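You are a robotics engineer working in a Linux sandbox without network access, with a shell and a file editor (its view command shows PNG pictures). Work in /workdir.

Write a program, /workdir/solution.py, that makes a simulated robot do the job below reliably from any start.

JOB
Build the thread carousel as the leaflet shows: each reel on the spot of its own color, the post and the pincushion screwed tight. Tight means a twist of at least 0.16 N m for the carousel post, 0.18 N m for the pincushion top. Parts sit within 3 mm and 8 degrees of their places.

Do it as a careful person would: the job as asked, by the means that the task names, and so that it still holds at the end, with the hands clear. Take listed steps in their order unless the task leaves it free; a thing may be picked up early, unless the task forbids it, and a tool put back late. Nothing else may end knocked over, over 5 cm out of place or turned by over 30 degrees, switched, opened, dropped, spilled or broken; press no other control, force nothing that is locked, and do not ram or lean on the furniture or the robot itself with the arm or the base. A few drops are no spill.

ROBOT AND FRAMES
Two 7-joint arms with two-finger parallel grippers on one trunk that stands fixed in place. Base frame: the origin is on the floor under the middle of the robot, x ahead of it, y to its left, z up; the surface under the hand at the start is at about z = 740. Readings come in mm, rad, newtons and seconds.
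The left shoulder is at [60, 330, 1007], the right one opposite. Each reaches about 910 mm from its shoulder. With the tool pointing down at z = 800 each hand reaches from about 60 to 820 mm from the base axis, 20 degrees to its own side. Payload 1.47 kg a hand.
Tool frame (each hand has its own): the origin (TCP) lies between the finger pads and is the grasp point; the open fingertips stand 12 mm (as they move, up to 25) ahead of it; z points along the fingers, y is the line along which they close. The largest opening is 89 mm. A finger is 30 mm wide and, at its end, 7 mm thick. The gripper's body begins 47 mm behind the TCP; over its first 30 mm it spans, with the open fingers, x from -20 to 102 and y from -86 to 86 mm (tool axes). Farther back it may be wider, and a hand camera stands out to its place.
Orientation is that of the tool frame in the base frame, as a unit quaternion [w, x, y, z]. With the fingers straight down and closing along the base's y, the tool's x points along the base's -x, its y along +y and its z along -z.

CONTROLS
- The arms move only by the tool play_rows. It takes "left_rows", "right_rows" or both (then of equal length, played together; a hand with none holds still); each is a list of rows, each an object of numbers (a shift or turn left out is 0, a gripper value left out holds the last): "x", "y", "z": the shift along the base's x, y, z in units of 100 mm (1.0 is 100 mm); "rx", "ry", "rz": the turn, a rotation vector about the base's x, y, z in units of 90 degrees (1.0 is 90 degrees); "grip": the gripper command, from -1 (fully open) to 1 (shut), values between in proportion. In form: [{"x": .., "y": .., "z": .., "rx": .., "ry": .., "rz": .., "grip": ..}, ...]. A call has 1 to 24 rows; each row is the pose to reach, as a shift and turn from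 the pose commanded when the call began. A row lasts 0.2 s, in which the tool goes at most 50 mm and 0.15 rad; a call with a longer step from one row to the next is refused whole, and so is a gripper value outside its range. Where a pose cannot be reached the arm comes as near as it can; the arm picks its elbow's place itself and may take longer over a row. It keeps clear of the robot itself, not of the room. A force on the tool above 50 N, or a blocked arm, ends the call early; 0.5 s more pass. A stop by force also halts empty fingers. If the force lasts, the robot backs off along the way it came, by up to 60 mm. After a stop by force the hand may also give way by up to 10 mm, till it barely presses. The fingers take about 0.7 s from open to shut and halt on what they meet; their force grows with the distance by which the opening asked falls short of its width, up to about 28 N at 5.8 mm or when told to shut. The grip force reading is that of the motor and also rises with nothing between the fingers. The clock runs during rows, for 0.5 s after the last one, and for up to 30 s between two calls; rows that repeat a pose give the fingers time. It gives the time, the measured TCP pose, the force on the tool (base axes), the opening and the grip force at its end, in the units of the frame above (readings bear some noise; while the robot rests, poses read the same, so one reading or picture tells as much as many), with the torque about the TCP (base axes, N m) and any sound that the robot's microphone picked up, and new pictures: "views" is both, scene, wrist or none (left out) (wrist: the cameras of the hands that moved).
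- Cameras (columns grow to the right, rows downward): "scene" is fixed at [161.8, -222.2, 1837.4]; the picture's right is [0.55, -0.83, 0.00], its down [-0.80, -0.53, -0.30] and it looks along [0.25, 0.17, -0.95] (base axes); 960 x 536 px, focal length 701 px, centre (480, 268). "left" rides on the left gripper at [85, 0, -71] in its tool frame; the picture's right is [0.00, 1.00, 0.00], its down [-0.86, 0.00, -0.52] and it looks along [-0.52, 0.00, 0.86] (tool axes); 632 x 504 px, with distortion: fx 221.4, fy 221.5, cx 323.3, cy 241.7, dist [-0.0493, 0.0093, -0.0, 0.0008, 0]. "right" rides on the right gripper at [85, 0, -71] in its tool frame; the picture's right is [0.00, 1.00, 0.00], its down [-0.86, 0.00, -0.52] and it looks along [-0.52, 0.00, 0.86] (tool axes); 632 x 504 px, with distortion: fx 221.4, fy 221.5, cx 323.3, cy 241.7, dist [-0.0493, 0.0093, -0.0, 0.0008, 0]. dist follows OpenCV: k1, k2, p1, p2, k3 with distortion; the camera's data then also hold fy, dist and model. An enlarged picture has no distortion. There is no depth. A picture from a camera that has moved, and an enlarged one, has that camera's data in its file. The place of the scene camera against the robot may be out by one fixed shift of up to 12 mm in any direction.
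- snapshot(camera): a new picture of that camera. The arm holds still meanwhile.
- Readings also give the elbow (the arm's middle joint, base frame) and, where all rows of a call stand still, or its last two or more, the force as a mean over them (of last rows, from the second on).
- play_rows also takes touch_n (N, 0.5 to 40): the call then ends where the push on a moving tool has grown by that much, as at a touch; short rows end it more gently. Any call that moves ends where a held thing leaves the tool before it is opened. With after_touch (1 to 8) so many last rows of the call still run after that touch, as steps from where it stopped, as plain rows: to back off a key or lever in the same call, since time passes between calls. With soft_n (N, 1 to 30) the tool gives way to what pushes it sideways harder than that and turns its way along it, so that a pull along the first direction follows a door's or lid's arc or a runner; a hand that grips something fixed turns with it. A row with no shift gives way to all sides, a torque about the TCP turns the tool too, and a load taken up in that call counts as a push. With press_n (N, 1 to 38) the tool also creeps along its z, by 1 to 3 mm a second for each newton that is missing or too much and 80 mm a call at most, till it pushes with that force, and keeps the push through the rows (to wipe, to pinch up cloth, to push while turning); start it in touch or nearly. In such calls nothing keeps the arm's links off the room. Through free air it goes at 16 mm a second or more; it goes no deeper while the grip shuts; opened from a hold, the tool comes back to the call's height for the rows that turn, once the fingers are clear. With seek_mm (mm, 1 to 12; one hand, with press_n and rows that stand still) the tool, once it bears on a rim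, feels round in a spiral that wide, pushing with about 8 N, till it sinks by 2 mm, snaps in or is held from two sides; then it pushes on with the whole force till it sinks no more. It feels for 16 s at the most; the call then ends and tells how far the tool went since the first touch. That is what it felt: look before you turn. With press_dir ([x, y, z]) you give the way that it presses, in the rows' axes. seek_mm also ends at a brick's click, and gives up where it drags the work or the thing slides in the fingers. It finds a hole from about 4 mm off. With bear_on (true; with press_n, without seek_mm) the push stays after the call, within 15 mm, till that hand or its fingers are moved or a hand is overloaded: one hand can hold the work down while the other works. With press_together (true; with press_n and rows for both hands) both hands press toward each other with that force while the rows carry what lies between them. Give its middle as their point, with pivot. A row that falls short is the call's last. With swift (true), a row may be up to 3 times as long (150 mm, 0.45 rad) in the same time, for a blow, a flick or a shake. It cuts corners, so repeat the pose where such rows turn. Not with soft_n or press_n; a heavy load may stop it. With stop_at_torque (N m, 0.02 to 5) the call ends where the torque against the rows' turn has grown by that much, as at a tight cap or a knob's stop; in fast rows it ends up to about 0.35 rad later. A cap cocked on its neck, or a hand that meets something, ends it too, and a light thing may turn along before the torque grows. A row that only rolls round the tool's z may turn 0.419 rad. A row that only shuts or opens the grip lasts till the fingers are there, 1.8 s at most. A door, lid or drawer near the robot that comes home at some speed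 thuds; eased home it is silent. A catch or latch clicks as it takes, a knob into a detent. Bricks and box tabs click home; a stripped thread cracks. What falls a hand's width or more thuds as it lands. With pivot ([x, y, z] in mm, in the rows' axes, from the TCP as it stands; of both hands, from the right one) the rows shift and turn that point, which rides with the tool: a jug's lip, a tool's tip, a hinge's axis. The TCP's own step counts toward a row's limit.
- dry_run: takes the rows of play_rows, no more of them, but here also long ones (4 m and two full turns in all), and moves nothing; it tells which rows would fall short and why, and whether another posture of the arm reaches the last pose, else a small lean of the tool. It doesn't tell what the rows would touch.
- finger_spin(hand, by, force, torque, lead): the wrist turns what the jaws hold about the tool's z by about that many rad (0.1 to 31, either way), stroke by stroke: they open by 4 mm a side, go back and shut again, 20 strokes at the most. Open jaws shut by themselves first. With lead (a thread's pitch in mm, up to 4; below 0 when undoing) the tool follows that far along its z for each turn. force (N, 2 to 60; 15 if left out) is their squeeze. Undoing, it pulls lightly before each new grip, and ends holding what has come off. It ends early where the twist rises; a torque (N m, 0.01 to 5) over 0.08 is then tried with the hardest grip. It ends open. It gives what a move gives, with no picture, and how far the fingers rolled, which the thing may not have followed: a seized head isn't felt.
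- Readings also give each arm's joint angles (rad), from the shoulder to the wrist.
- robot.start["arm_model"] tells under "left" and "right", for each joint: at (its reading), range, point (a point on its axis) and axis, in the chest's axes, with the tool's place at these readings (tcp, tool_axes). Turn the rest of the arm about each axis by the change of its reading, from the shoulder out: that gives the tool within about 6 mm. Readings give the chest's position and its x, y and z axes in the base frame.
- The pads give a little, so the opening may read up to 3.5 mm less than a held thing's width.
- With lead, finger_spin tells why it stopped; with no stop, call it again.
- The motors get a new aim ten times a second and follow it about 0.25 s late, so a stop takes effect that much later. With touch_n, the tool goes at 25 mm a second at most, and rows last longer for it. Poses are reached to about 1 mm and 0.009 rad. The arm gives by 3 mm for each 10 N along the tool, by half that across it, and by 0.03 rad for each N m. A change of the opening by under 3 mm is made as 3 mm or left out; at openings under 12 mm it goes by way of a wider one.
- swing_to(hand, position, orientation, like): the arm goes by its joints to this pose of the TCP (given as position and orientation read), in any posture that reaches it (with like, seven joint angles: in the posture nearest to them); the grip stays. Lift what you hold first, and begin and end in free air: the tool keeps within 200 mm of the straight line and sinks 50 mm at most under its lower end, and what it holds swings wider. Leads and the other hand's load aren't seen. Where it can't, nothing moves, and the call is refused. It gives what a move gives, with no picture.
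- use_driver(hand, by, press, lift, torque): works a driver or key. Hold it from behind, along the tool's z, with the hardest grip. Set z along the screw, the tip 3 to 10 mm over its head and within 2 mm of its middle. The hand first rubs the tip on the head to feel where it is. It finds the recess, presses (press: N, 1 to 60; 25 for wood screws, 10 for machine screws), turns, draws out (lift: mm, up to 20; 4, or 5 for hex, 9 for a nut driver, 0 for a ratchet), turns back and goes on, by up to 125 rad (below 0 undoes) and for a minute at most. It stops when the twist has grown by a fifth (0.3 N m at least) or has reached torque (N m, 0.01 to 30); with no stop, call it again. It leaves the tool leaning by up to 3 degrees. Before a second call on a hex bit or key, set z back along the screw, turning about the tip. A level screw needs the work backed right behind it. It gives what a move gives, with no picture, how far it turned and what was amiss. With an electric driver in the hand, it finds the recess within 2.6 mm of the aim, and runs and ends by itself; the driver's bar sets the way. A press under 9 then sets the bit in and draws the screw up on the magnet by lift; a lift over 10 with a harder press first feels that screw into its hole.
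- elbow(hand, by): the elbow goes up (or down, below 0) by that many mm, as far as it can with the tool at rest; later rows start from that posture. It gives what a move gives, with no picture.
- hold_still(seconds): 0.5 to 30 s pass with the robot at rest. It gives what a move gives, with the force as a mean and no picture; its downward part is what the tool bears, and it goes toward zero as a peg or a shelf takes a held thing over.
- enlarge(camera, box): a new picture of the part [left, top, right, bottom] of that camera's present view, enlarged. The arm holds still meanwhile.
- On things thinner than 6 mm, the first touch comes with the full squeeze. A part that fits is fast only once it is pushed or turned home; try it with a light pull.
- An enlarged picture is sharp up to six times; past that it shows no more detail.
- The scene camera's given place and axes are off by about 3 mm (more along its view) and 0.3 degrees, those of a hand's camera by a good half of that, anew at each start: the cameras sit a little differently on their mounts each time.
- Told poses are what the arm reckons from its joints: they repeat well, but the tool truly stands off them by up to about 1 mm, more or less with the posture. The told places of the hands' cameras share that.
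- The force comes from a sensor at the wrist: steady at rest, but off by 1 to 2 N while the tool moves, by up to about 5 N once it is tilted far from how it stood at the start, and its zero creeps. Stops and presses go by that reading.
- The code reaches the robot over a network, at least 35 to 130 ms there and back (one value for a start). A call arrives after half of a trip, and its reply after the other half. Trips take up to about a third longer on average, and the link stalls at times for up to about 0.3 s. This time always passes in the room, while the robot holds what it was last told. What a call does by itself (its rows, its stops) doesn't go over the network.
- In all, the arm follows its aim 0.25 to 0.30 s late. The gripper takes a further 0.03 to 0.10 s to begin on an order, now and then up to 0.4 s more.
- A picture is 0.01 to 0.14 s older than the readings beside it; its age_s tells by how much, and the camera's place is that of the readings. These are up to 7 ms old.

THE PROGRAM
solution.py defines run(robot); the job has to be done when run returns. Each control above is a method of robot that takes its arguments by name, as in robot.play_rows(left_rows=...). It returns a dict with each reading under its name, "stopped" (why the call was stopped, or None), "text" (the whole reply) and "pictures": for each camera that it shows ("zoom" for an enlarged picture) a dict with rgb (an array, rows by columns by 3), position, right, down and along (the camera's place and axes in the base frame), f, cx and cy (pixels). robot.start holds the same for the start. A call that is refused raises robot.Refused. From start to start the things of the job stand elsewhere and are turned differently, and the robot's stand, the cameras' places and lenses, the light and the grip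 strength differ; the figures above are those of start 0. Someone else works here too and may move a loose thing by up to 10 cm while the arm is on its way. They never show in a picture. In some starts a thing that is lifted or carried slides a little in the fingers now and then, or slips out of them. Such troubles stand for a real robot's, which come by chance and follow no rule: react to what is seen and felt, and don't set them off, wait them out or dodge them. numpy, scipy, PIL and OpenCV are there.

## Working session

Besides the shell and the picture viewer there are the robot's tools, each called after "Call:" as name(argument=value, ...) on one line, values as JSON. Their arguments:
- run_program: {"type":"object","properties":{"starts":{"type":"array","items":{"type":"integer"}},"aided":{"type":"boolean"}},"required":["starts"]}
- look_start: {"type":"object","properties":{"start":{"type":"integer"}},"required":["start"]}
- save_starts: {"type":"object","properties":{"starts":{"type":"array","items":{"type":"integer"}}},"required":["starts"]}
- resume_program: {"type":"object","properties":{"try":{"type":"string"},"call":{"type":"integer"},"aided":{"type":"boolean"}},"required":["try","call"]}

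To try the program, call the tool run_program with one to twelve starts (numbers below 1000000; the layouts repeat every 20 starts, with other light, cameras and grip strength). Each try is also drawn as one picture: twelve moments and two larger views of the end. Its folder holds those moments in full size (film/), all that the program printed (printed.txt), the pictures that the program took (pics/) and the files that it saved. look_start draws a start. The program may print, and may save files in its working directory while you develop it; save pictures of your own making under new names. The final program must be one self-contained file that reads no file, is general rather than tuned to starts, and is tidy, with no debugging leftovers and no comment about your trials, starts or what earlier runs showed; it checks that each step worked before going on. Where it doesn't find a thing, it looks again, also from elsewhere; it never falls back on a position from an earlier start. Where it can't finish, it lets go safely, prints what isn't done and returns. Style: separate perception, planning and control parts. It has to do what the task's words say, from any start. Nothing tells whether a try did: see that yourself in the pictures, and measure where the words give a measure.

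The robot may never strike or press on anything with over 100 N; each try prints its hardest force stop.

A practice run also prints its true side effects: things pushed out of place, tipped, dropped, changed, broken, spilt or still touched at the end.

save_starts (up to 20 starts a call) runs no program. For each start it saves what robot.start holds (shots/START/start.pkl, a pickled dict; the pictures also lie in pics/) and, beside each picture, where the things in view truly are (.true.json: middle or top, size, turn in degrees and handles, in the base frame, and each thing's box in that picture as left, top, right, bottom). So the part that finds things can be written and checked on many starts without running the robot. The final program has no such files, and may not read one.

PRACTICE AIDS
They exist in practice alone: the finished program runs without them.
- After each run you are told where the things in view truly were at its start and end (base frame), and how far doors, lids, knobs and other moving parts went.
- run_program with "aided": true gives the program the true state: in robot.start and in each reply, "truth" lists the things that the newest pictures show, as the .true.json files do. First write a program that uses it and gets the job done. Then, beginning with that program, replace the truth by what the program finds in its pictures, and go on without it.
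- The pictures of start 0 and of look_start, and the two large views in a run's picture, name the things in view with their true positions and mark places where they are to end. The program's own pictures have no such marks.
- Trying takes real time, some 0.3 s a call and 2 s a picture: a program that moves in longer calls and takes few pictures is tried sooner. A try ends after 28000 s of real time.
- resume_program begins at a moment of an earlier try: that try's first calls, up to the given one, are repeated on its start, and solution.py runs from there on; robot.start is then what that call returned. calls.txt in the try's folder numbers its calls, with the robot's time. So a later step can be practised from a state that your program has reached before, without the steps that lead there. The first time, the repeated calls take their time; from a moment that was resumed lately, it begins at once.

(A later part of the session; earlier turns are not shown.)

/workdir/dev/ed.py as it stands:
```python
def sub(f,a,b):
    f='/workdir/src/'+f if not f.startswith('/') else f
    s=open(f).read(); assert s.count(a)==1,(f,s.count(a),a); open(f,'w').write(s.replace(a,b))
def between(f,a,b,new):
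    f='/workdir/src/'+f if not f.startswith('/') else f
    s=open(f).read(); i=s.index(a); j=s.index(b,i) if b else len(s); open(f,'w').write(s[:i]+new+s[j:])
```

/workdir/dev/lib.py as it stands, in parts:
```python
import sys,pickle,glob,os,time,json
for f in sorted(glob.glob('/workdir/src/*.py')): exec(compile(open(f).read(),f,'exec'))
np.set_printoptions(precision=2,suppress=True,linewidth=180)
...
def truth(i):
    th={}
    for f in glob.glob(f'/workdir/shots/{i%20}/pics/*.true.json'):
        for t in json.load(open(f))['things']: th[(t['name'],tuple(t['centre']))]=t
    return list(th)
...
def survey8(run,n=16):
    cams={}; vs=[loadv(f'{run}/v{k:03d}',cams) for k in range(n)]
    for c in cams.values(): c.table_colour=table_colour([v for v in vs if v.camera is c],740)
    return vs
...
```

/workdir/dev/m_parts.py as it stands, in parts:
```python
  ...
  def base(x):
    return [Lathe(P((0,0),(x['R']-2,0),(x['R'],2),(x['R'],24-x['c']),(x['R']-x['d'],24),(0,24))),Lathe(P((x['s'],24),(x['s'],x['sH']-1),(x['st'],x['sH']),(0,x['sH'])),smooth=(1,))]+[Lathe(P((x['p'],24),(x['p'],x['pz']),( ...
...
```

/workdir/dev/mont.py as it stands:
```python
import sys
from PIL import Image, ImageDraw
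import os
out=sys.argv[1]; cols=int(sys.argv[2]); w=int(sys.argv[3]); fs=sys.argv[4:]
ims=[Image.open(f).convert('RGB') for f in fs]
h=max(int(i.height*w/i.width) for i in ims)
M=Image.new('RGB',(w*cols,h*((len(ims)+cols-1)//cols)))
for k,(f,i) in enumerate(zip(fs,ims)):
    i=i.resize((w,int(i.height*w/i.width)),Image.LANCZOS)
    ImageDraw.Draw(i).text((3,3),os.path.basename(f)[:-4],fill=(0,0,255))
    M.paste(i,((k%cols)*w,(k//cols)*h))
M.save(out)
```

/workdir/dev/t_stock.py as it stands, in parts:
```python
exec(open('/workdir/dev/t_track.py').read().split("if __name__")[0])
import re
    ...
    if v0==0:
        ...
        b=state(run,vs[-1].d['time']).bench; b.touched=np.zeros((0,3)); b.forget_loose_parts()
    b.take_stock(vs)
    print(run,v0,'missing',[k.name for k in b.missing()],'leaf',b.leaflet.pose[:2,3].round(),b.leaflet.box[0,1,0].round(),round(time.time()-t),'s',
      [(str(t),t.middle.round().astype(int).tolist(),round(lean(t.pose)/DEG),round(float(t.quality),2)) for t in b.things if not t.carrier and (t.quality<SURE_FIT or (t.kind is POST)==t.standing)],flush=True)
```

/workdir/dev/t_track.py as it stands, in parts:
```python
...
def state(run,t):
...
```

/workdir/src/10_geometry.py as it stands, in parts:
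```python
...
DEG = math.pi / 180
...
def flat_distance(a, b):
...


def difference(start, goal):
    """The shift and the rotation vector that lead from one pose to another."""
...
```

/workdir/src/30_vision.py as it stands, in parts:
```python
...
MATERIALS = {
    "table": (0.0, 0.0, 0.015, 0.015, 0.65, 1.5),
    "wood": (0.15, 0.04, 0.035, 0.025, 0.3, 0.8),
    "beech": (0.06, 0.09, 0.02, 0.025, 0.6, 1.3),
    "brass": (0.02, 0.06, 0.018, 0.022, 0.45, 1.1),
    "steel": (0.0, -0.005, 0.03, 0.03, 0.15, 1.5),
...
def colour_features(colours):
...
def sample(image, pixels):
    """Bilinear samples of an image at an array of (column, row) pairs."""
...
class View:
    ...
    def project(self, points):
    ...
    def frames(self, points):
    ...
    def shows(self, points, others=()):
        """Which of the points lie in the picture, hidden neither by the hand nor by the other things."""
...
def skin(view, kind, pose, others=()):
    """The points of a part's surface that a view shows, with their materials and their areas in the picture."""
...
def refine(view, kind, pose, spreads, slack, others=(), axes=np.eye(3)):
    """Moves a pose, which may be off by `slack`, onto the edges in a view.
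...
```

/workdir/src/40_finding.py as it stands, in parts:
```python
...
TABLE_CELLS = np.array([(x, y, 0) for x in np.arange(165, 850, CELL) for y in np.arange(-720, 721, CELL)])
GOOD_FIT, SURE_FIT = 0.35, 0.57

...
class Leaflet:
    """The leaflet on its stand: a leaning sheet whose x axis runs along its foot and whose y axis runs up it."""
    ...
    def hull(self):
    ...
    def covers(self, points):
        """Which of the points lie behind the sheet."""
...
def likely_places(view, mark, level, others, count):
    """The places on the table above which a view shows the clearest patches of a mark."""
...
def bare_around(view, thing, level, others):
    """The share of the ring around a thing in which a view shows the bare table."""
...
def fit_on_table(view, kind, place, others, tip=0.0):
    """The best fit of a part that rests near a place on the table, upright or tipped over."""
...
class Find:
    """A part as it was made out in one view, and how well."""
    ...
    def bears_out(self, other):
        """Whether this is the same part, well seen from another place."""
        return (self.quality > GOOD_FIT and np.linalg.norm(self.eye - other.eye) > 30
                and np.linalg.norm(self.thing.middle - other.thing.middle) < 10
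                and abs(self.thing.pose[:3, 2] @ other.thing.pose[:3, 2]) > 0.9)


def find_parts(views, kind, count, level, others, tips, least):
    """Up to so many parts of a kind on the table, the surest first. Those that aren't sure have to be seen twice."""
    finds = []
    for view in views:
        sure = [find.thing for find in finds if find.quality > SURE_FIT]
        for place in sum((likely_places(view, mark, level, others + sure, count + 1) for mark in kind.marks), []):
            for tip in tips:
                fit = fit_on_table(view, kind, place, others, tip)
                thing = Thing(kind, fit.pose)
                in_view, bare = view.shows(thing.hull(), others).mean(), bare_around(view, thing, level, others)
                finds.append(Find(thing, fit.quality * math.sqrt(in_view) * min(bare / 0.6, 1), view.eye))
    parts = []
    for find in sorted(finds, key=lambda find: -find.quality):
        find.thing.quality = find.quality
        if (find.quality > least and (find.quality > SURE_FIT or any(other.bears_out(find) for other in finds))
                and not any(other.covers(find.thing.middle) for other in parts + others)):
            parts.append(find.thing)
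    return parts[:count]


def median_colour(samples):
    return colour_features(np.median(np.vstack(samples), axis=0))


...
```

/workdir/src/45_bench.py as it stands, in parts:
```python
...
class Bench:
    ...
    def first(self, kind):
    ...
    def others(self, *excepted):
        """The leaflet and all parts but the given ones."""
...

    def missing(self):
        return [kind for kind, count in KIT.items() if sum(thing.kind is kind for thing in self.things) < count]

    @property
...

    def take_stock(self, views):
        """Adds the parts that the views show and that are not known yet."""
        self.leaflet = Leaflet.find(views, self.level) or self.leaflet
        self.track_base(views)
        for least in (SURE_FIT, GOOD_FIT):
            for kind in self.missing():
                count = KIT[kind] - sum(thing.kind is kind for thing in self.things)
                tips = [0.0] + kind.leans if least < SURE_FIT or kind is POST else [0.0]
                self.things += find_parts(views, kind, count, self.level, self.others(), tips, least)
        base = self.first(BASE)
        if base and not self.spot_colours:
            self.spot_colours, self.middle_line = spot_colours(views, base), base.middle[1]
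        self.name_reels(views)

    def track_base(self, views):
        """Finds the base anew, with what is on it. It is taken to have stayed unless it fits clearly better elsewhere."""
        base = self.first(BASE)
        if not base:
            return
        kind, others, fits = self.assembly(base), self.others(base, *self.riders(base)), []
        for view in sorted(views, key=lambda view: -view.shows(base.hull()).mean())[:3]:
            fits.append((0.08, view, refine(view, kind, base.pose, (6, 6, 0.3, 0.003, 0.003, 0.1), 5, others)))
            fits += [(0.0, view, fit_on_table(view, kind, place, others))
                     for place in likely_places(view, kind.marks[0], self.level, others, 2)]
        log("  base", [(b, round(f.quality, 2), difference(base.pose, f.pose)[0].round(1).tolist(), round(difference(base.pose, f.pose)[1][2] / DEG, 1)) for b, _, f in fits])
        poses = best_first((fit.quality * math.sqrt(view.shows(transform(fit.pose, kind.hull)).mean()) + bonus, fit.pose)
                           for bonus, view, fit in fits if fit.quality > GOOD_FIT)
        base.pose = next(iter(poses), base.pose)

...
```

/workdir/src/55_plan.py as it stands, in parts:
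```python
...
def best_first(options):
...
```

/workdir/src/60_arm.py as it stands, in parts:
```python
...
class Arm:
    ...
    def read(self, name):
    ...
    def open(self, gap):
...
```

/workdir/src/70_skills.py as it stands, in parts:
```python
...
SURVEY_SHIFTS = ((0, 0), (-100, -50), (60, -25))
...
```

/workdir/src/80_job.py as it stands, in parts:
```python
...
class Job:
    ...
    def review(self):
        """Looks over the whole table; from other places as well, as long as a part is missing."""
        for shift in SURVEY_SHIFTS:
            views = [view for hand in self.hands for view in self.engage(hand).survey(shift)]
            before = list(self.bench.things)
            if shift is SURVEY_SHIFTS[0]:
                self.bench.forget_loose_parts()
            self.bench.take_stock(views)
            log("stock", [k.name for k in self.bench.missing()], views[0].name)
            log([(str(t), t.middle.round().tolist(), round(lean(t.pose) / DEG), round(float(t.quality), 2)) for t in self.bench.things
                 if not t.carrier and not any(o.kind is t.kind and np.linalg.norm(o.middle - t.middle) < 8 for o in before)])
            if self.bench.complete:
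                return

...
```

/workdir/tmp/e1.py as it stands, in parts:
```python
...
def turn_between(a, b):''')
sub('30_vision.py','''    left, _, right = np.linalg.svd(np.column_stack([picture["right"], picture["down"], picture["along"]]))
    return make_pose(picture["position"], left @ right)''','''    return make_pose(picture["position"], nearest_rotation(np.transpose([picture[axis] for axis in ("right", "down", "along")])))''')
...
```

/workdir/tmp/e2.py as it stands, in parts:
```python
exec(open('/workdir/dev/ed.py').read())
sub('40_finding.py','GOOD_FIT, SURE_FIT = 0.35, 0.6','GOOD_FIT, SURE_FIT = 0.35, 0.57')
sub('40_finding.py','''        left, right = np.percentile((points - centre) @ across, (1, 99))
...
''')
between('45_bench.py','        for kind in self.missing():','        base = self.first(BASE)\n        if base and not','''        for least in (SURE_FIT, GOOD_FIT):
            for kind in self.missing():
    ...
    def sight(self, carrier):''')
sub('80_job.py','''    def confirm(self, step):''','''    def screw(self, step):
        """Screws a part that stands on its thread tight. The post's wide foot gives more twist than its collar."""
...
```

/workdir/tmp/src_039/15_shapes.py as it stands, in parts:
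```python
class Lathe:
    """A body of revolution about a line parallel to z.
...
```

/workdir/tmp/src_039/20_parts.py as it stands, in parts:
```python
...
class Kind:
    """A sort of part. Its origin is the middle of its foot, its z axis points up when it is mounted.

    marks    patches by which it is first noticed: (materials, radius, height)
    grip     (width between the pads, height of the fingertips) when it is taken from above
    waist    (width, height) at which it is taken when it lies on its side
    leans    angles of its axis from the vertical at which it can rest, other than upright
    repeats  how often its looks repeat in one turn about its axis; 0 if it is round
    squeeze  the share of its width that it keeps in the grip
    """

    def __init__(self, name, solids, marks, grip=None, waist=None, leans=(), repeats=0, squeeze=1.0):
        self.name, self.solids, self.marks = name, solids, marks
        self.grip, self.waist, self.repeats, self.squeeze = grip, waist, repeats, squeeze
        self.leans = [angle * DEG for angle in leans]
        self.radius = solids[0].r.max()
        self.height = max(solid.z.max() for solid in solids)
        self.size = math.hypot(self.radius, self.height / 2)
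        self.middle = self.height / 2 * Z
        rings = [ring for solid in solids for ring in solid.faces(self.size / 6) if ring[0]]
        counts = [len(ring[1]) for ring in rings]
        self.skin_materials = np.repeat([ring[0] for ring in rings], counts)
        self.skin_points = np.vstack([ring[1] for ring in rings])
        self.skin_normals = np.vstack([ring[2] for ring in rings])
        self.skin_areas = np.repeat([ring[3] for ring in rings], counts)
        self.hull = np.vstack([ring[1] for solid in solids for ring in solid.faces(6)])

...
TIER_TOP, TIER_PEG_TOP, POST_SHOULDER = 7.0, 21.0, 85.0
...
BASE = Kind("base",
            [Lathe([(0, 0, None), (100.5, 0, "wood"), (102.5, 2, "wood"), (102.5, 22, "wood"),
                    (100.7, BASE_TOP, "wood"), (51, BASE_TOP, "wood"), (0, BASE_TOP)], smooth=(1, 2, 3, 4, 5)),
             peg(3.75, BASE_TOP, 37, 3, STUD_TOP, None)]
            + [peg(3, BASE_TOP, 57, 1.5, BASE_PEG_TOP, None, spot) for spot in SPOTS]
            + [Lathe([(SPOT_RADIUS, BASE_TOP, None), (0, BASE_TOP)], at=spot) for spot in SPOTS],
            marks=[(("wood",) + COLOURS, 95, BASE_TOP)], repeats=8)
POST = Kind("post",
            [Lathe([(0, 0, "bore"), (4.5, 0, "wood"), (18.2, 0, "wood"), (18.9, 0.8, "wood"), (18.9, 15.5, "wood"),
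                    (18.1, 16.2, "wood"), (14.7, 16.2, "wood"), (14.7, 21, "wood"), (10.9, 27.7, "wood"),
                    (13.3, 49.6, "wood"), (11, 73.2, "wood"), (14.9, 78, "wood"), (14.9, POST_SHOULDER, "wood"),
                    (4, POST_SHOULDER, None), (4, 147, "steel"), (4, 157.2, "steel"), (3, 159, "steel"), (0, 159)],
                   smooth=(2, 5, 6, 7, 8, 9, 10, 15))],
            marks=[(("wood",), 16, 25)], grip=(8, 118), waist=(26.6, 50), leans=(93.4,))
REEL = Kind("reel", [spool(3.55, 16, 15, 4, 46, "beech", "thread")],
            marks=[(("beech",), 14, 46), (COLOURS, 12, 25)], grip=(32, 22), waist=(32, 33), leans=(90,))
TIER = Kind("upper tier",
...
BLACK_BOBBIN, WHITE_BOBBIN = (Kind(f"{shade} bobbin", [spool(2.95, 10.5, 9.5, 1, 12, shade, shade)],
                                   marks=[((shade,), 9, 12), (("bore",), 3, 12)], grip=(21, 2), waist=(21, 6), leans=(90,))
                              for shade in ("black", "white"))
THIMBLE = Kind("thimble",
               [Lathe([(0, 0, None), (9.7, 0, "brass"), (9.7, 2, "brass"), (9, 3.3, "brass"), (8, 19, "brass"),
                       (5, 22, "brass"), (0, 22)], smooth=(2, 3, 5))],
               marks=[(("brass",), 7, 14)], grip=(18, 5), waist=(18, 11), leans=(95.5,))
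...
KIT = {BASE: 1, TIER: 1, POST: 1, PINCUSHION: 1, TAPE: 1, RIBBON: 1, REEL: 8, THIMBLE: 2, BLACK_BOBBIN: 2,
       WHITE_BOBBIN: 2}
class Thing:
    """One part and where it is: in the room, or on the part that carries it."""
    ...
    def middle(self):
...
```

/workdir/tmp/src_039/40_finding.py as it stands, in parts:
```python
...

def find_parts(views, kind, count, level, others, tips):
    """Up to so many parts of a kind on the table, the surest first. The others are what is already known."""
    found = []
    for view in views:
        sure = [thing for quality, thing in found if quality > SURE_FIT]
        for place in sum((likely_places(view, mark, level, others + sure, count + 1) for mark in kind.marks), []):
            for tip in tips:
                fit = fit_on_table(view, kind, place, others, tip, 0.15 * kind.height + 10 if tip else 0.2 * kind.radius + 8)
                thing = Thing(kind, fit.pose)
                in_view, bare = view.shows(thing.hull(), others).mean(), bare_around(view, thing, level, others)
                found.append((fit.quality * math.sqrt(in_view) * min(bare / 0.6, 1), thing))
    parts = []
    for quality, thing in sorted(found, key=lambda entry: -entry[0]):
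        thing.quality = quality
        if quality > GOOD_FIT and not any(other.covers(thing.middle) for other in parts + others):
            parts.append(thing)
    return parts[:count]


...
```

View /workdir/tmp/m.png

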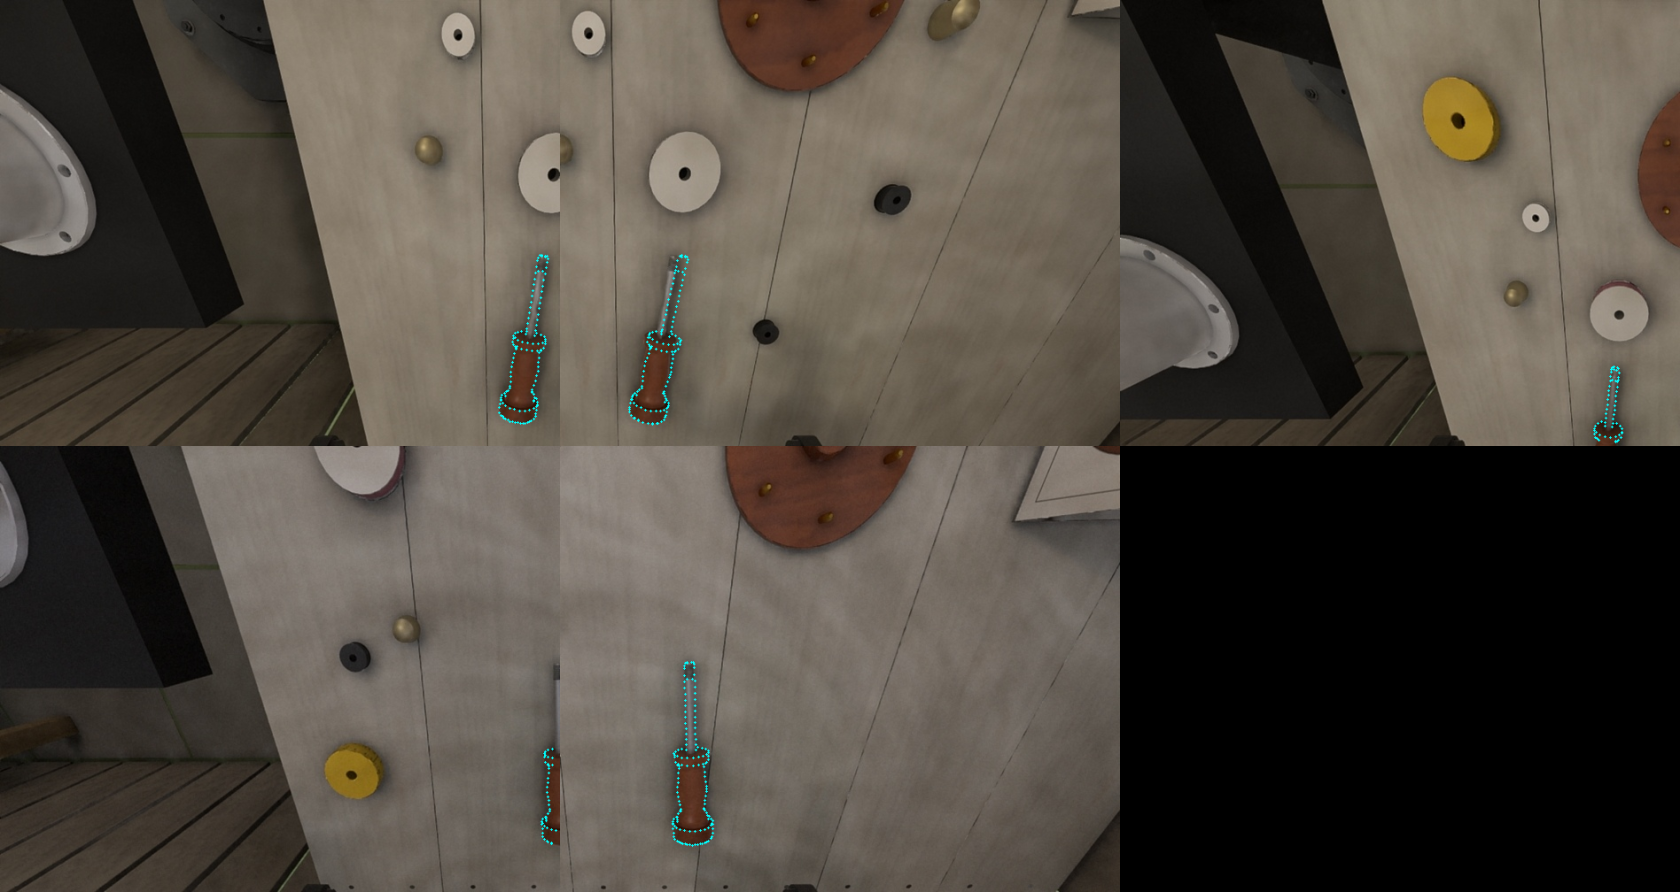

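```bash
cd /workdir && cat > tmp/t_col.py <<'E'
exec(open('/workdir/dev/t_track.py').read().split("if __name__")[0])
import collections
F=collections.defaultdict(list)
for run in sorted(glob.glob('runs/035_start*'))+sorted(glob.glob('runs/020_start*')):
    job=state(run[5:],0); b=job.bench; vs=survey8(run,20)
    for t in b.things:
        if t.kind is BASE or t.quality<0.44 or (not t.standing and t.kind is not POST): continue
        for v in vs:
            if v.frames(t.hull()).mean()<0.9: continue
            o=b.others(t)
            f=refine(v,t.kind,t.pose,(6,6,1.5,.01,.01,.1),4,o)
            if f.edges<0.55: continue
            p,m,a=skin(v,t.kind,f.pose,o)
            if not len(p): continue
            c=np.column_stack(colour_features(sample(v.image,v.project(p))))
            for mat in set(m):
                if a[m==mat].sum()>0.15*a.sum(): F[(t.kind.name,t.colour if mat=='thread' else mat)].append(np.r_[np.percentile(c[m==mat],(20,50,80),axis=0).T.ravel(),f.edges,f.colours])
pickle.dump(dict(F),open('tmp/F.pkl','wb'))
np.set_printoptions(precision=3)
for k,v in sorted(F.items()):
    v=np.array(v); print(k,len(v),MATERIALS[k[1]]); print('   5%',np.percentile(v,5,axis=0)); print('  50%',np.percentile(v,50,axis=0)); print('  95%',np.percentile(v,95,axis=0))
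E
python tmp/t_col.py
```

```text
('black bobbin', np.str_('black')) 108 (0.0, -0.01, 0.025, 0.025, 0.0, 0.42)
   5% [-0.017 -0.011 -0.003 -0.039 -0.021 -0.003  0.177  0.254  0.318  0.65   0.545]
  50% [-0.008 -0.002  0.007 -0.023 -0.007  0.007  0.236  0.343  0.4    0.755  0.918]
  95% [ 0.001  0.008  0.016 -0.007  0.003  0.025  0.306  0.533  0.612  0.851  0.981]
('pincushion', np.str_('red')) 40 (0.29, 0.01, 0.06, 0.025, 0.22, 0.7)
   5% [ 0.127  0.225  0.357 -0.022 -0.014 -0.007  0.365  0.44   0.519  0.575  0.508]
  50% [ 0.15   0.251  0.37  -0.014 -0.008 -0.     0.42   0.483  0.592  0.789  0.653]
  95% [ 0.176  0.302  0.397 -0.01  -0.004  0.004  0.497  0.541  0.676  0.955  0.723]
('post', np.str_('wood')) 34 (0.15, 0.04, 0.035, 0.025, 0.3, 0.8)
   5% [0.071 0.125 0.157 0.018 0.035 0.06  0.377 0.47  0.546 0.611 0.458]
  50% [0.096 0.161 0.185 0.032 0.057 0.075 0.427 0.52  0.606 0.704 0.766]
  95% [0.136 0.184 0.207 0.051 0.077 0.097 0.489 0.583 0.709 0.786 0.842]
('reel', np.str_('beech')) 392 (0.06, 0.09, 0.02, 0.025, 0.6, 1.3)
   5% [ 0.003  0.043  0.049 -0.003  0.068  0.077  0.418  0.816  0.857  0.663  0.717]
  50% [0.041 0.053 0.062 0.044 0.083 0.092 0.531 0.892 0.938 0.767 0.846]
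  95% [0.058 0.065 0.086 0.085 0.096 0.105 0.902 1.002 1.052 0.892 0.977]
('reel', 'blue') 47 (-0.05, -0.15, 0.03, 0.04, 0.25, 0.8)
   5% [-0.089 -0.07  -0.03  -0.234 -0.193 -0.118  0.332  0.375  0.455  0.699  0.67 ]
  50% [-0.071 -0.049 -0.015 -0.201 -0.156 -0.084  0.382  0.421  0.503  0.797  0.781]
  95% [-0.047 -0.036 -0.004 -0.152 -0.131 -0.062  0.476  0.527  0.6    0.853  0.863]
('reel', 'green') 46 (-0.1, 0.11, 0.035, 0.035, 0.2, 0.7)
   5% [-0.16  -0.126 -0.064  0.059  0.083  0.096  0.28   0.316  0.394  0.64   0.712]
  50% [-0.136 -0.105 -0.046  0.082  0.1    0.113  0.315  0.353  0.437  0.754  0.823]
  95% [-0.105 -0.077 -0.032  0.102  0.135  0.15   0.388  0.442  0.497  0.869  0.897]
('reel', 'orange') 40 (0.2, 0.11, 0.04, 0.03, 0.35, 0.9)
   5% [0.121 0.16  0.185 0.059 0.085 0.099 0.357 0.414 0.505 0.659 0.78 ]
  50% [0.141 0.19  0.216 0.082 0.108 0.119 0.424 0.46  0.545 0.74  0.835]
  95% [0.162 0.214 0.247 0.102 0.139 0.156 0.511 0.542 0.603 0.824 0.916]
('reel', 'pink') 39 (0.14, -0.05, 0.035, 0.025, 0.5, 1.2)
   5% [ 0.098  0.112  0.123 -0.082 -0.066 -0.041  0.465  0.544  0.595  0.639  0.808]
  50% [ 0.116  0.142  0.156 -0.063 -0.053 -0.023  0.549  0.607  0.673  0.762  0.86 ]
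  95% [ 0.128  0.157  0.167 -0.051 -0.039 -0.012  0.685  0.741  0.794  0.899  0.891]
('reel', 'purple') 40 (0.07, -0.14, 0.03, 0.04, 0.25, 0.75)
   5% [ 0.036  0.046  0.056 -0.216 -0.175 -0.085  0.306  0.346  0.412  0.663  0.739]
  50% [ 0.053  0.071  0.08  -0.181 -0.132 -0.064  0.367  0.399  0.465  0.751  0.794]
  95% [ 0.065  0.087  0.098 -0.125 -0.098 -0.041  0.434  0.47   0.526  0.87   0.856]
('reel', 'red') 37 (0.29, 0.01, 0.06, 0.025, 0.22, 0.7)
   5% [ 0.135  0.201  0.237 -0.014 -0.004  0.017  0.293  0.329  0.407  0.658  0.778]
  50% [0.176 0.253 0.305 0.005 0.012 0.041 0.325 0.364 0.448 0.743 0.813]
  95% [0.216 0.316 0.375 0.014 0.028 0.058 0.417 0.444 0.508 0.885 0.881]
('reel', 'teal') 45 (-0.13, -0.01, 0.04, 0.03, 0.25, 0.75)
   5% [-0.203 -0.163 -0.08  -0.049 -0.034 -0.005  0.318  0.35   0.417  0.662  0.72 ]
  50% [-0.16  -0.126 -0.064 -0.026 -0.013  0.015  0.384  0.42   0.502  0.745  0.822]
  95% [-0.112 -0.093 -0.047 -0.015 -0.006  0.027  0.513  0.567  0.613  0.86   0.875]
('reel', 'yellow') 36 (0.07, 0.21, 0.025, 0.05, 0.35, 1.0)
   5% [0.042 0.047 0.054 0.124 0.152 0.177 0.449 0.523 0.589 0.692 0.849]
  50% [0.052 0.063 0.07  0.157 0.199 0.231 0.521 0.585 0.652 0.771 0.894]
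  95% [0.065 0.073 0.078 0.192 0.238 0.272 0.615 0.668 0.727 0.867 0.948]
('ribbon roll', np.str_('ribbon')) 16 (0.11, -0.04, 0.035, 0.025, 0.4, 0.9)
   5% [ 0.054  0.095  0.128 -0.062 -0.05  -0.034  0.454  0.535  0.618  0.72   0.866]
  50% [ 0.067  0.111  0.145 -0.054 -0.04  -0.028  0.505  0.596  0.725  0.756  0.896]
  95% [ 0.091  0.13   0.154 -0.044 -0.033 -0.022  0.59   0.644  0.801  0.818  0.911]
('ribbon roll', np.str_('white')) 49 (-0.007, -0.012, 0.015, 0.015, 1.05, 3.0)
   5% [-0.013 -0.011 -0.006 -0.028 -0.024 -0.022  0.698  1.18   1.22   0.732  0.874]
  50% [-0.008 -0.006  0.024 -0.02  -0.016 -0.014  0.867  1.228  1.262  0.796  0.916]
  95% [-0.004 -0.002  0.032 -0.013 -0.01  -0.007  1.189  1.289  1.32   0.912  0.985]
('tape measure', np.str_('yellow')) 36 (0.07, 0.21, 0.025, 0.05, 0.35, 1.0)
   5% [0.045 0.053 0.058 0.17  0.237 0.245 0.479 0.786 0.819 0.68  0.696]
  50% [0.055 0.065 0.07  0.196 0.259 0.275 0.57  0.844 0.889 0.807 0.852]
  95% [0.064 0.073 0.08  0.231 0.282 0.302 0.679 0.903 0.947 0.898 0.95 ]
('thimble', np.str_('brass')) 112 (0.02, 0.06, 0.018, 0.022, 0.45, 1.1)
   5% [0.006 0.012 0.017 0.029 0.045 0.057 0.541 0.608 0.721 0.598 0.88 ]
  50% [0.01  0.016 0.022 0.037 0.053 0.066 0.594 0.663 0.81  0.791 0.937]
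  95% [0.016 0.023 0.03  0.048 0.062 0.078 0.675 0.755 0.946 0.942 0.959]
('upper tier', np.str_('wood')) 47 (0.15, 0.04, 0.035, 0.025, 0.3, 0.8)
   5% [0.073 0.114 0.126 0.006 0.014 0.024 0.439 0.487 0.54  0.689 0.737]
  50% [0.087 0.138 0.151 0.021 0.035 0.046 0.507 0.566 0.613 0.811 0.901]
  95% [0.12  0.161 0.175 0.037 0.052 0.064 0.534 0.592 0.647 0.87  0.961]
('white bobbin', np.str_('white')) 118 (-0.007, -0.012, 0.015, 0.015, 1.05, 3.0)
   5% [-0.013 -0.011 -0.008 -0.024 -0.02  -0.014  0.602  0.954  1.202  0.714  0.688]
  50% [-0.008 -0.006 -0.002 -0.017 -0.012 -0.005  0.742  1.11   1.304  0.787  0.79 ]
  95% [-0.002 -0.     0.004 -0.009 -0.005  0.003  0.963  1.32   1.399  0.842  0.939]
```

```bash
cd /workdir && cat > tmp/e3.py <<'E'
exec(open('/workdir/dev/ed.py').read())
sub('30_vision.py','''    "beech": (''','''    "cherry": (0.16, 0.06, 0.04, 0.025, 0.25, 0.8),
    "beech": (''')
s=open('/workdir/src/20_parts.py').read(); i=s.index('POST = Kind'); j=s.index('REEL = Kind')
s=s[:i]+'''POST = Kind("post",
            [Lathe([(0, 0, "bore")]
                   + [(radius, height, "cherry") for radius, height in (
                       (4.5, 0), (18.2, 0), (18.9, 0.8), (18.9, 15.5), (18.1, 16.2), (14.7, 16.2), (14.7, 21), (10.9, 27.7),
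                       (13.3, 49.6), (11, 73.2), (14.9, 78), (14.9, POST_SHOULDER))]
                   + [(4, POST_SHOULDER, None), (4, 147, "steel"), (4, 157.2, "steel"), (3, 159, "steel"), (0, 159)],
                   smooth=(2, 5, 6, 7, 8, 9, 10, 15))],
            marks=[(("cherry",), 16, 25)], grip=(8, 118), waist=(26.6, 50), leans=(93.4,))
'''+s[j:]; open('/workdir/src/20_parts.py','w').write(s)
between('40_finding.py','def find_parts(','def median_colour','''def find_parts(views, kind, count, level, others, tips):
    """What the views show of so many parts of a kind, tipped by one of these angles. The others are what is already known."""
    finds = []
    for view in views if tips else ():
        sure = [find.thing for find in finds if find.quality > SURE_FIT]
        for place in sum((likely_places(view, mark, level, others + sure, count + 1) for mark in kind.marks), []):
            for tip in tips:
                fit = fit_on_table(view, kind, place, others, tip)
                thing = Thing(kind, fit.pose)
                in_view, bare = view.shows(thing.hull(), others).mean(), bare_around(view, thing, level, others)
                finds.append(Find(thing, fit.quality * math.sqrt(in_view) * min(bare / 0.6, 1), view.eye))
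    return [find for find in finds if find.quality > GOOD_FIT]


''')
sub('40_finding.py','''        """Whether this is the same part, well seen from another place."""
        return (self.quality > GOOD_FIT and np.linalg.norm(self.eye - other.eye) > 30
                and np.linalg.norm(self.thing.middle - other.thing.middle) < 10
''','''        """Whether this is the same part, seen from another place."""
        return (np.linalg.norm(self.eye - other.eye) > 30 and np.linalg.norm(self.thing.middle - other.thing.middle) < 10
''')
between('45_bench.py','    def take_stock','        base = self.first(BASE)\n        if base and not','''    def take_stock(self, views, sure):
        """Adds the parts that the views show and that are not known yet.

        Parts that rest in their usual way and are found with a sure fit come first. Less sure ones have to be seen twice.
        """
        self.leaflet = Leaflet.find(views, self.level) or self.leaflet
        self.track_base(views)
        finds = {kind: [] for kind in KIT}
        for usual in (True, False):
            for kind in self.missing():
                tips = kind.leans + [0.0] if kind is POST else [0.0] + kind.leans
                finds[kind] += find_parts(views, kind, self.lack(kind), self.level, self.others(), tips[:1] if usual else tips[1:])
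                for find in best_first((find.quality, find) for find in finds[kind]):
                    find.thing.quality = find.quality
                    trusted = find.quality > sure or not usual and any(other.bears_out(find) for other in finds[kind])
                    if trusted and self.lack(kind) and not any(other.covers(find.thing.middle) for other in self.others()):
                        self.things.append(find.thing)
''')
sub('45_bench.py','''    def missing(self):
        return [kind for kind, count in KIT.items() if sum(thing.kind is kind for thing in self.things) < count]
''','''    def lack(self, kind):
        return KIT[kind] - sum(thing.kind is kind for thing in self.things)

    def missing(self):
        return [kind for kind in KIT if self.lack(kind)]
''')
sub('80_job.py','for shift in SURVEY_SHIFTS:','for shift, sure in zip(SURVEY_SHIFTS, (SURE_FIT, SURE_FIT - 0.05, SURE_FIT - 0.12)):')
sub('80_job.py','self.bench.take_stock(views)','self.bench.take_stock(views, sure)')
sub('/workdir/dev/t_stock.py','b.take_stock(vs)','b.take_stock(vs,SURE_FIT)')
sub('/workdir/dev/t_stock.py','(t.kind is POST)==t.standing','t.kind is POST or not t.standing')
sub('45_bench.py','[(b, round(f.quality, 2), difference(base.pose, f.pose)[0].round(1).tolist(), round(difference(base.pose, f.pose)[1][2] / DEG, 1)) for b, _, f in fits])',
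 '[(b, round(float(f.quality), 2), difference(base.pose, f.pose)[0][:2].round(1).tolist(), round(float(difference(base.pose, f.pose)[1][2]) / DEG, 1)) for b, _, f in fits])')
E
python tmp/e3.py && dev/build.sh && (python dev/t_stock.py 041_start16:35 035_start14 035_start15 020_start7 > tmp/a.txt & python dev/t_stock.py 020_start10 020_start11 035_start19 035_start18 > tmp/b.txt; wait; cat tmp/a.txt tmp/b.txt)
```

```text
2110 solution.py
041_start16 35 missing [] leaf [634. 107.] 201.0 43 s [('post', [348, -60, 819], 0, 0.61)]
035_start14 0 missing ['post'] leaf [761.  15.] 183.0 43 s []
035_start15 0 missing [] leaf [618. 127.] 205.0 33 s [('post', [615, -162, 755], 93, 0.59)]
020_start7 0 missing [] leaf [716. 115.] 185.0 48 s [('post', [484, -394, 755], 93, 0.65), ('pincushion', [500, 264, 764], 0, 0.54)]
020_start10 0 missing ['thimble', 'white bobbin'] leaf [576.  34.] 208.0 90 s [('post', [304, -260, 756], 93, 0.59)]
020_start11 0 missing [] leaf [ 697. -129.] 200.0 37 s [('post', [498, -521, 755], 93, 0.57)]
035_start19 0 missing [] leaf [727. -24.] 199.0 42 s [('post', [471, -471, 755], 93, 0.6)]
035_start18 0 missing [] leaf [667. 169.] 209.0 39 s [('post', [483, -325, 755], 93, 0.61)]
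```

```bash
cd /workdir && python dev/mont.py tmp/m.png 4 480 runs/035_start14/v01[0-3].jpg runs/020_start10/v0{06,08,11,13,15,17,19}.jpg; python - <<'E'
exec(open('/workdir/dev/lib.py').read())
print([t for t in truth(10) if 'reel' not in t[0]])
E
```

```text
[('upper tier', (486.0, -275.0, 751.0)), ('brass thimble', (578.0, -275.0, 751.0)), ('wound bobbin', (290.0, -503.0, 746.0)), ('wound bobbin', (286.0, -67.0, 746.0)), ('brass thimble', (498.0, -500.0, 751.0)), ('wound bobbin', (639.0, -249.0, 746.0)), ('wound bobbin', (319.0, -202.0, 746.0)), ('ribbon roll', (356.0, -392.0, 750.0))]
```

View /workdir/tmp/m.png

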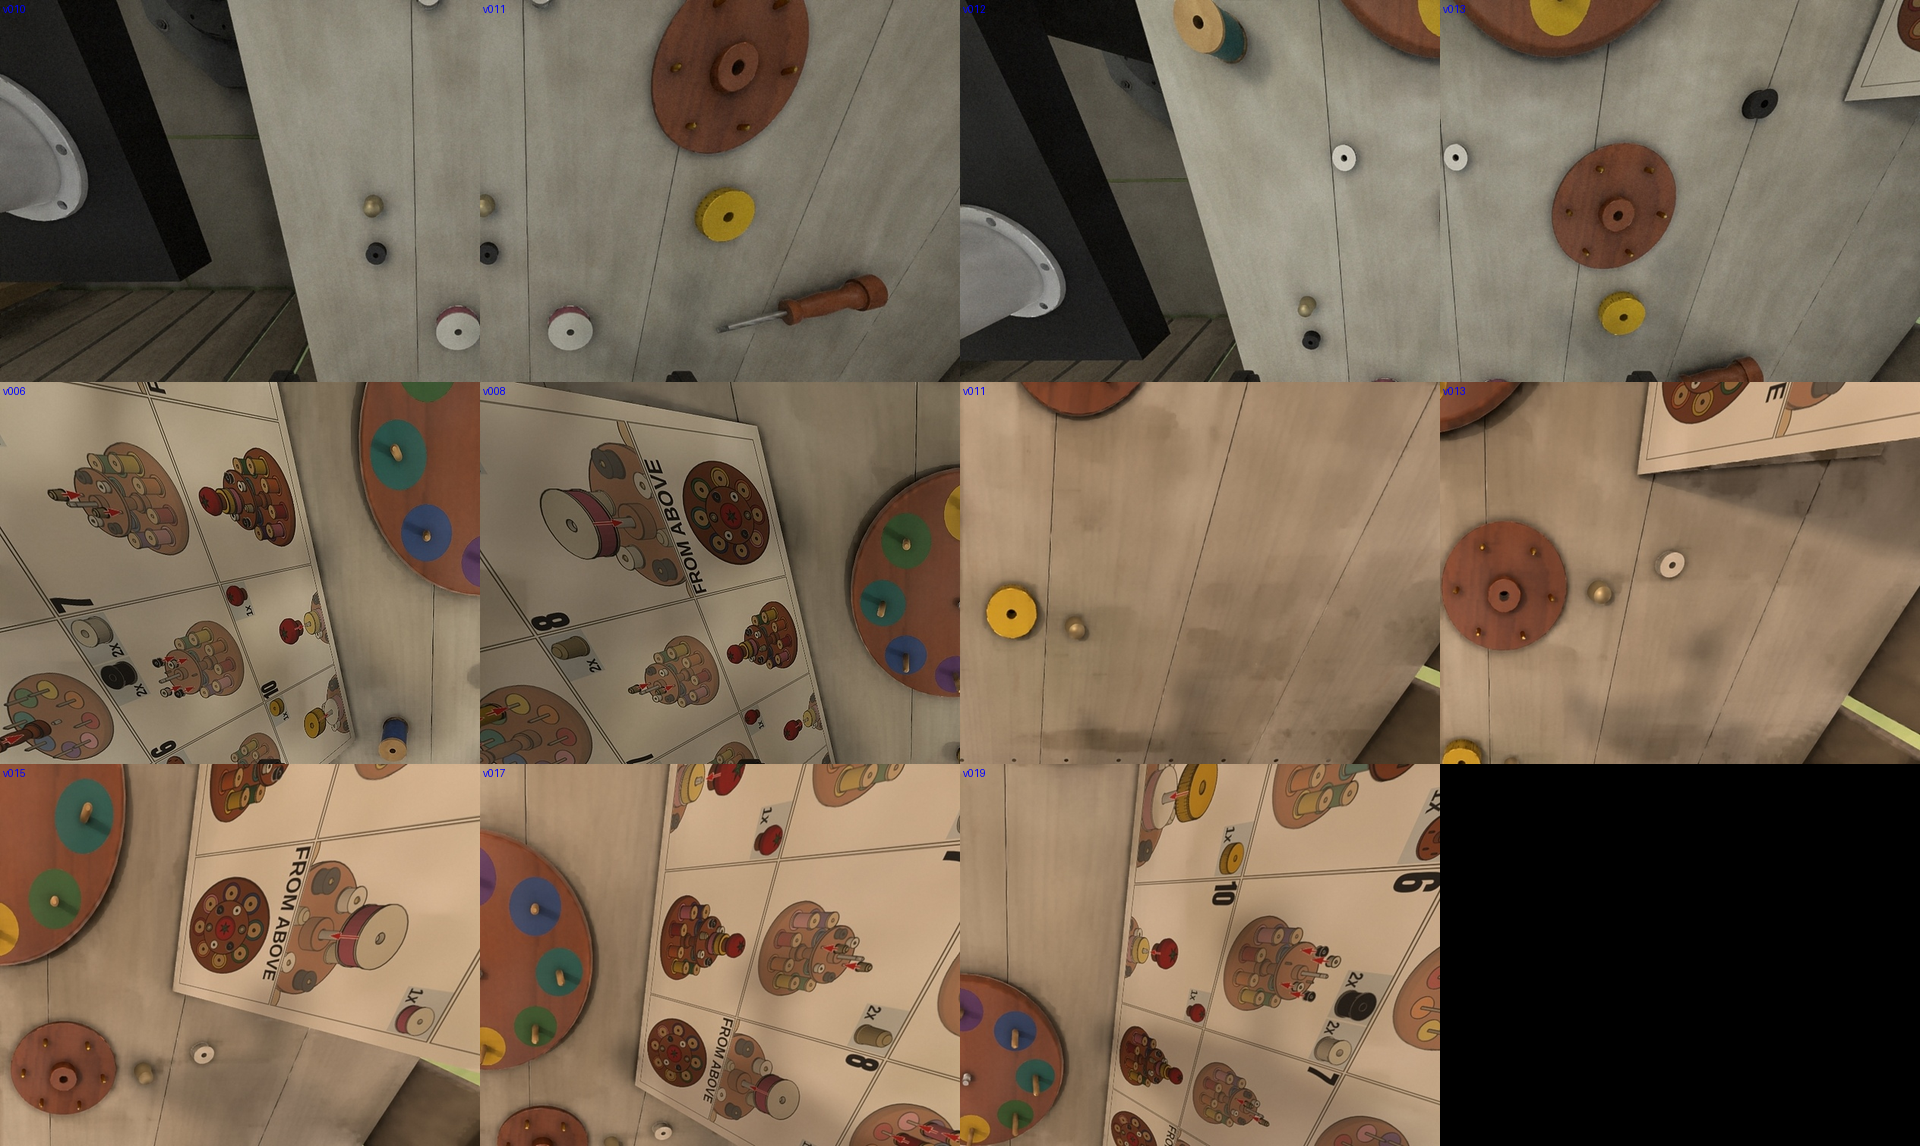

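```bash
cd /workdir && cat > tmp/t_s10.py <<'E'
exec(open('/workdir/dev/lib.py').read())
vs=survey8('runs/020_start10',20); L=Leaflet.find(vs,740.); print(L.pose,L.box)
for kind,p in ((THIMBLE,[578,-275]),(THIMBLE,[498,-500]),(WHITE_BOBBIN,[639,-249])):
  for k in range(10,18):
    v=vs[k]; others=[L]; P=np.array([*p,740.])
    if not v.frames(P): continue
    pl=[(i,q.round()) for mark in kind.marks for i,q in enumerate(likely_places(v,mark,740.,others,30)) if flat_distance(q,p)<15]
    f=fit_on_table(v,kind,P,others); t=Thing(kind,f.pose)
    print(kind.name,k,pl,t.middle.round(),round(f.edges,2),round(f.colours,2),v.shows(t.hull(),others).mean().round(2),round(bare_around(v,t,740.,others),2),L.covers(P))
vs=survey8('runs/035_start14',20); v=vs[11]
print([q.round() for q in likely_places(v,POST.marks[0],740.,[],9)])
f=fit_on_table(v,POST,np.array([735,-497,740.]),[],POST.leans[0]); t=Thing(POST,f.pose); print(t.middle,f.edges,f.colours,bare_around(v,t,740.,[]))
E
python tmp/t_s10.py; grep -A1 ^stock runs/020_start10/printed.txt | cut -c1-900 | head -2
```

```text
[[  0.06   0.5   -0.86 575.97]
 [ -1.     0.03  -0.05  33.71]
 [  0.     0.87   0.5  740.  ]
 [  0.     0.     0.     1.  ]] [[[-207.57    0.     -6.  ]
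  [ 207.57  320.     -2.  ]]]
thimble 13 [(0, array([ 571., -271.,  740.])), (1, array([ 582., -278.,  740.]))] [ 579. -276.  751.] 0.67 0.9 1.0 1.0 False
thimble 15 [(0, array([ 573., -269.,  740.]))] [ 578. -276.  751.] 0.58 0.91 1.0 1.0 False
thimble 17 [(0, array([ 575., -261.,  740.]))] [ 578. -277.  751.] 0.0 0.0 0.29 1.0 False
thimble 11 [(0, array([ 502., -506.,  740.])), (1, array([ 495., -494.,  740.]))] [ 499. -502.  751.] 0.57 0.93 1.0 1.0 False
white bobbin 13 [(0, array([ 640., -251.,  740.])), (9, array([ 634., -262.,  740.])), (13, array([ 644., -263.,  740.])), (16, array([ 637., -238.,  740.]))] [ 640. -251.  746.] 0.82 0.81 1.0 1.0 False
white bobbin 15 [(0, array([ 640., -252.,  740.])), (9, array([ 632., -240.,  740.])), (14, array([ 643., -239.,  740.])), (22, array([ 627., -255.,  740.]))] [ 640. -252.  746.] 0.83 0.78 1.0 1.0 False
white bobbin 17 [(14, array([ 645., -258.,  740.])), (16, array([ 636., -249.,  740.])), (0, array([ 640., -253.,  740.])), (5, array([ 647., -241.,  740.])), (19, array([ 635., -237.,  740.]))] [ 639. -253.  746.] 0.79 0.71 0.95 1.0 False
[array([ 739., -483.,  740.]), array([ 771., -472.,  740.]), array([ 547., -301.,  740.]), array([ 803., -477.,  740.]), array([ 621., -301.,  740.]), array([ 589., -323.,  740.]), array([ 547., -264.,  740.]), array([ 621., -264.,  740.])]
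[ 727.67 -497.64  754.04] 0.6716059 0.653117798305189 1.0
stock [] v000
[('base', [426.0, -48.0, 771.0], 0, 0.6), ('upper tier', [486.0, -276.0, 753.0], 0, 0.71), ('post', [304.0, -260.0, 756.0], 93, 0.62), ('pincushion', [380.0, 329.0, 764.0], 0, 0.73), ('tape measure', [434.0, -484.0, 751.0], 0, 0.75), ('ribbon roll', [356.0, -393.0, 752.0], 0, 0.76), ('teal reel', [414.0, 405.0, 763.0], 0, 0.91), ('pink reel', [243.0, 41.0, 763.0], 0, 0.86), ('yellow reel', [394.0, 154.0, 763.0], 0, 0.83), ('blue reel', [516.0, 223.0, 763.0], 0, 0.81), ('green reel', [517.0, 345.0, 763.0], 0, 0.81), ('red reel', [257.0, 205.0, 763.0], 0, 0.77), ('purple reel', [352.0, 96.0, 763.0], 0, 0.69), ('orange reel', [356.0, 262.0, 763.0], 0, 0.69), ('thimble', [579.0, -276.0, 751.0], 0, 0.73), ('thimble', [499.0, -502.0, 751.0], 0, 0.58), ('black bobbin', [286.0, -65.0, 746.0], 0, 0.82), ('black bobbin', [319.0, -200.0, 746.0], 0, 0.61), ('white bobbin', [640.0, -251.0, 746.0], 0,
```

```bash
cd /workdir && cat > tmp/e4.py <<'E'
exec(open('/workdir/dev/ed.py').read())
sub('40_finding.py','GOOD_FIT, SURE_FIT = 0.35, 0.57','GOOD_FIT, CLEAR_FIT, SURE_FIT = 0.35, 0.46, 0.6')
sub('40_finding.py','''                finds.append(Find(thing, fit.quality * math.sqrt(in_view) * min(bare / 0.6, 1), view.eye))''',
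'''                likelihood = 1.0 if tip == kind.rests[0] else 0.82
                finds.append(Find(thing, fit.quality * math.sqrt(in_view) * min(bare / 0.6, 1) * likelihood, view.eye))''')
sub('45_bench.py','def take_stock(self, views, sure):','def take_stock(self, views):')
sub('45_bench.py','''are found with a sure fit come first. Less sure ones''','''are clearly seen come first. Less clear ones''')
sub('45_bench.py','''                tips = kind.leans + [0.0] if kind is POST else [0.0] + kind.leans
                finds[kind] += find_parts(views, kind, self.lack(kind), self.level, self.others(), tips[:1] if usual else tips[1:])
''','''                tips = kind.rests[:1] if usual else kind.rests[1:]
                finds[kind] += find_parts(views, kind, self.lack(kind), self.level, self.others(), tips)
''')
sub('45_bench.py','find.quality > sure or','find.quality > CLEAR_FIT or')
sub('80_job.py','for shift, sure in zip(SURVEY_SHIFTS, (SURE_FIT, SURE_FIT - 0.05, SURE_FIT - 0.12)):','for shift in SURVEY_SHIFTS:')
sub('80_job.py','self.bench.take_stock(views, sure)','self.bench.take_stock(views)')
sub('/workdir/dev/t_stock.py','b.take_stock(vs,SURE_FIT)','b.take_stock(vs)')
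sub('/workdir/dev/t_stock.py','t.quality<SURE_FIT','t.quality<0.55')
sub('20_parts.py','''    leans    angles of its axis from the vertical at which it can rest, other than upright
''','''    rests    angles of its axis from the vertical at which it can rest on the table, the usual one first
''')
sub('20_parts.py','leans=(), repeats','rests=(0,), repeats')
sub('20_parts.py','''        self.leans = [angle * DEG for angle in leans]
''','''        self.rests = [angle * DEG for angle in rests]
        self.lying = max(self.rests)
''')
import re,glob
s=open('/workdir/src/20_parts.py').read()
s=s.replace('leans=(93.4,)','rests=(93.4, 0)'); s=re.sub(r'leans=\(([\d.]+),\)',r'rests=(0, \1)',s); open('/workdir/src/20_parts.py','w').write(s)
for f in glob.glob('/workdir/src/*.py'):
    s=open(f).read(); open(f,'w').write(s.replace('.leans[0]','.lying'))
E
python tmp/e4.py && grep -n leans src/*; dev/build.sh && (python dev/t_stock.py 041_start16:35 035_start14  > tmp/a.txt & python dev/t_stock.py 020_start10 035_start15:268 > tmp/b.txt; wait; cat tmp/a.txt tmp/b.txt); cp -r src tmp/src_043
```

```text
2112 solution.py
041_start16 35 missing [] leaf [634. 107.] 201.0 44 s [('post', [347, -60, 819], 0, 0.56)]
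035_start14 0 missing [] leaf [761.  15.] 183.0 43 s [('post', [728, -498, 754], 93, 0.54)]
020_start10 0 missing ['white bobbin'] leaf [576.  34.] 208.0 77 s [('post', [304, -260, 756], 93, 0.59), ('thimble', [499, -502, 751], 0, 0.55)]
035_start15 268 missing ['pincushion'] leaf [615. 104.] 182.0 28 s []
```

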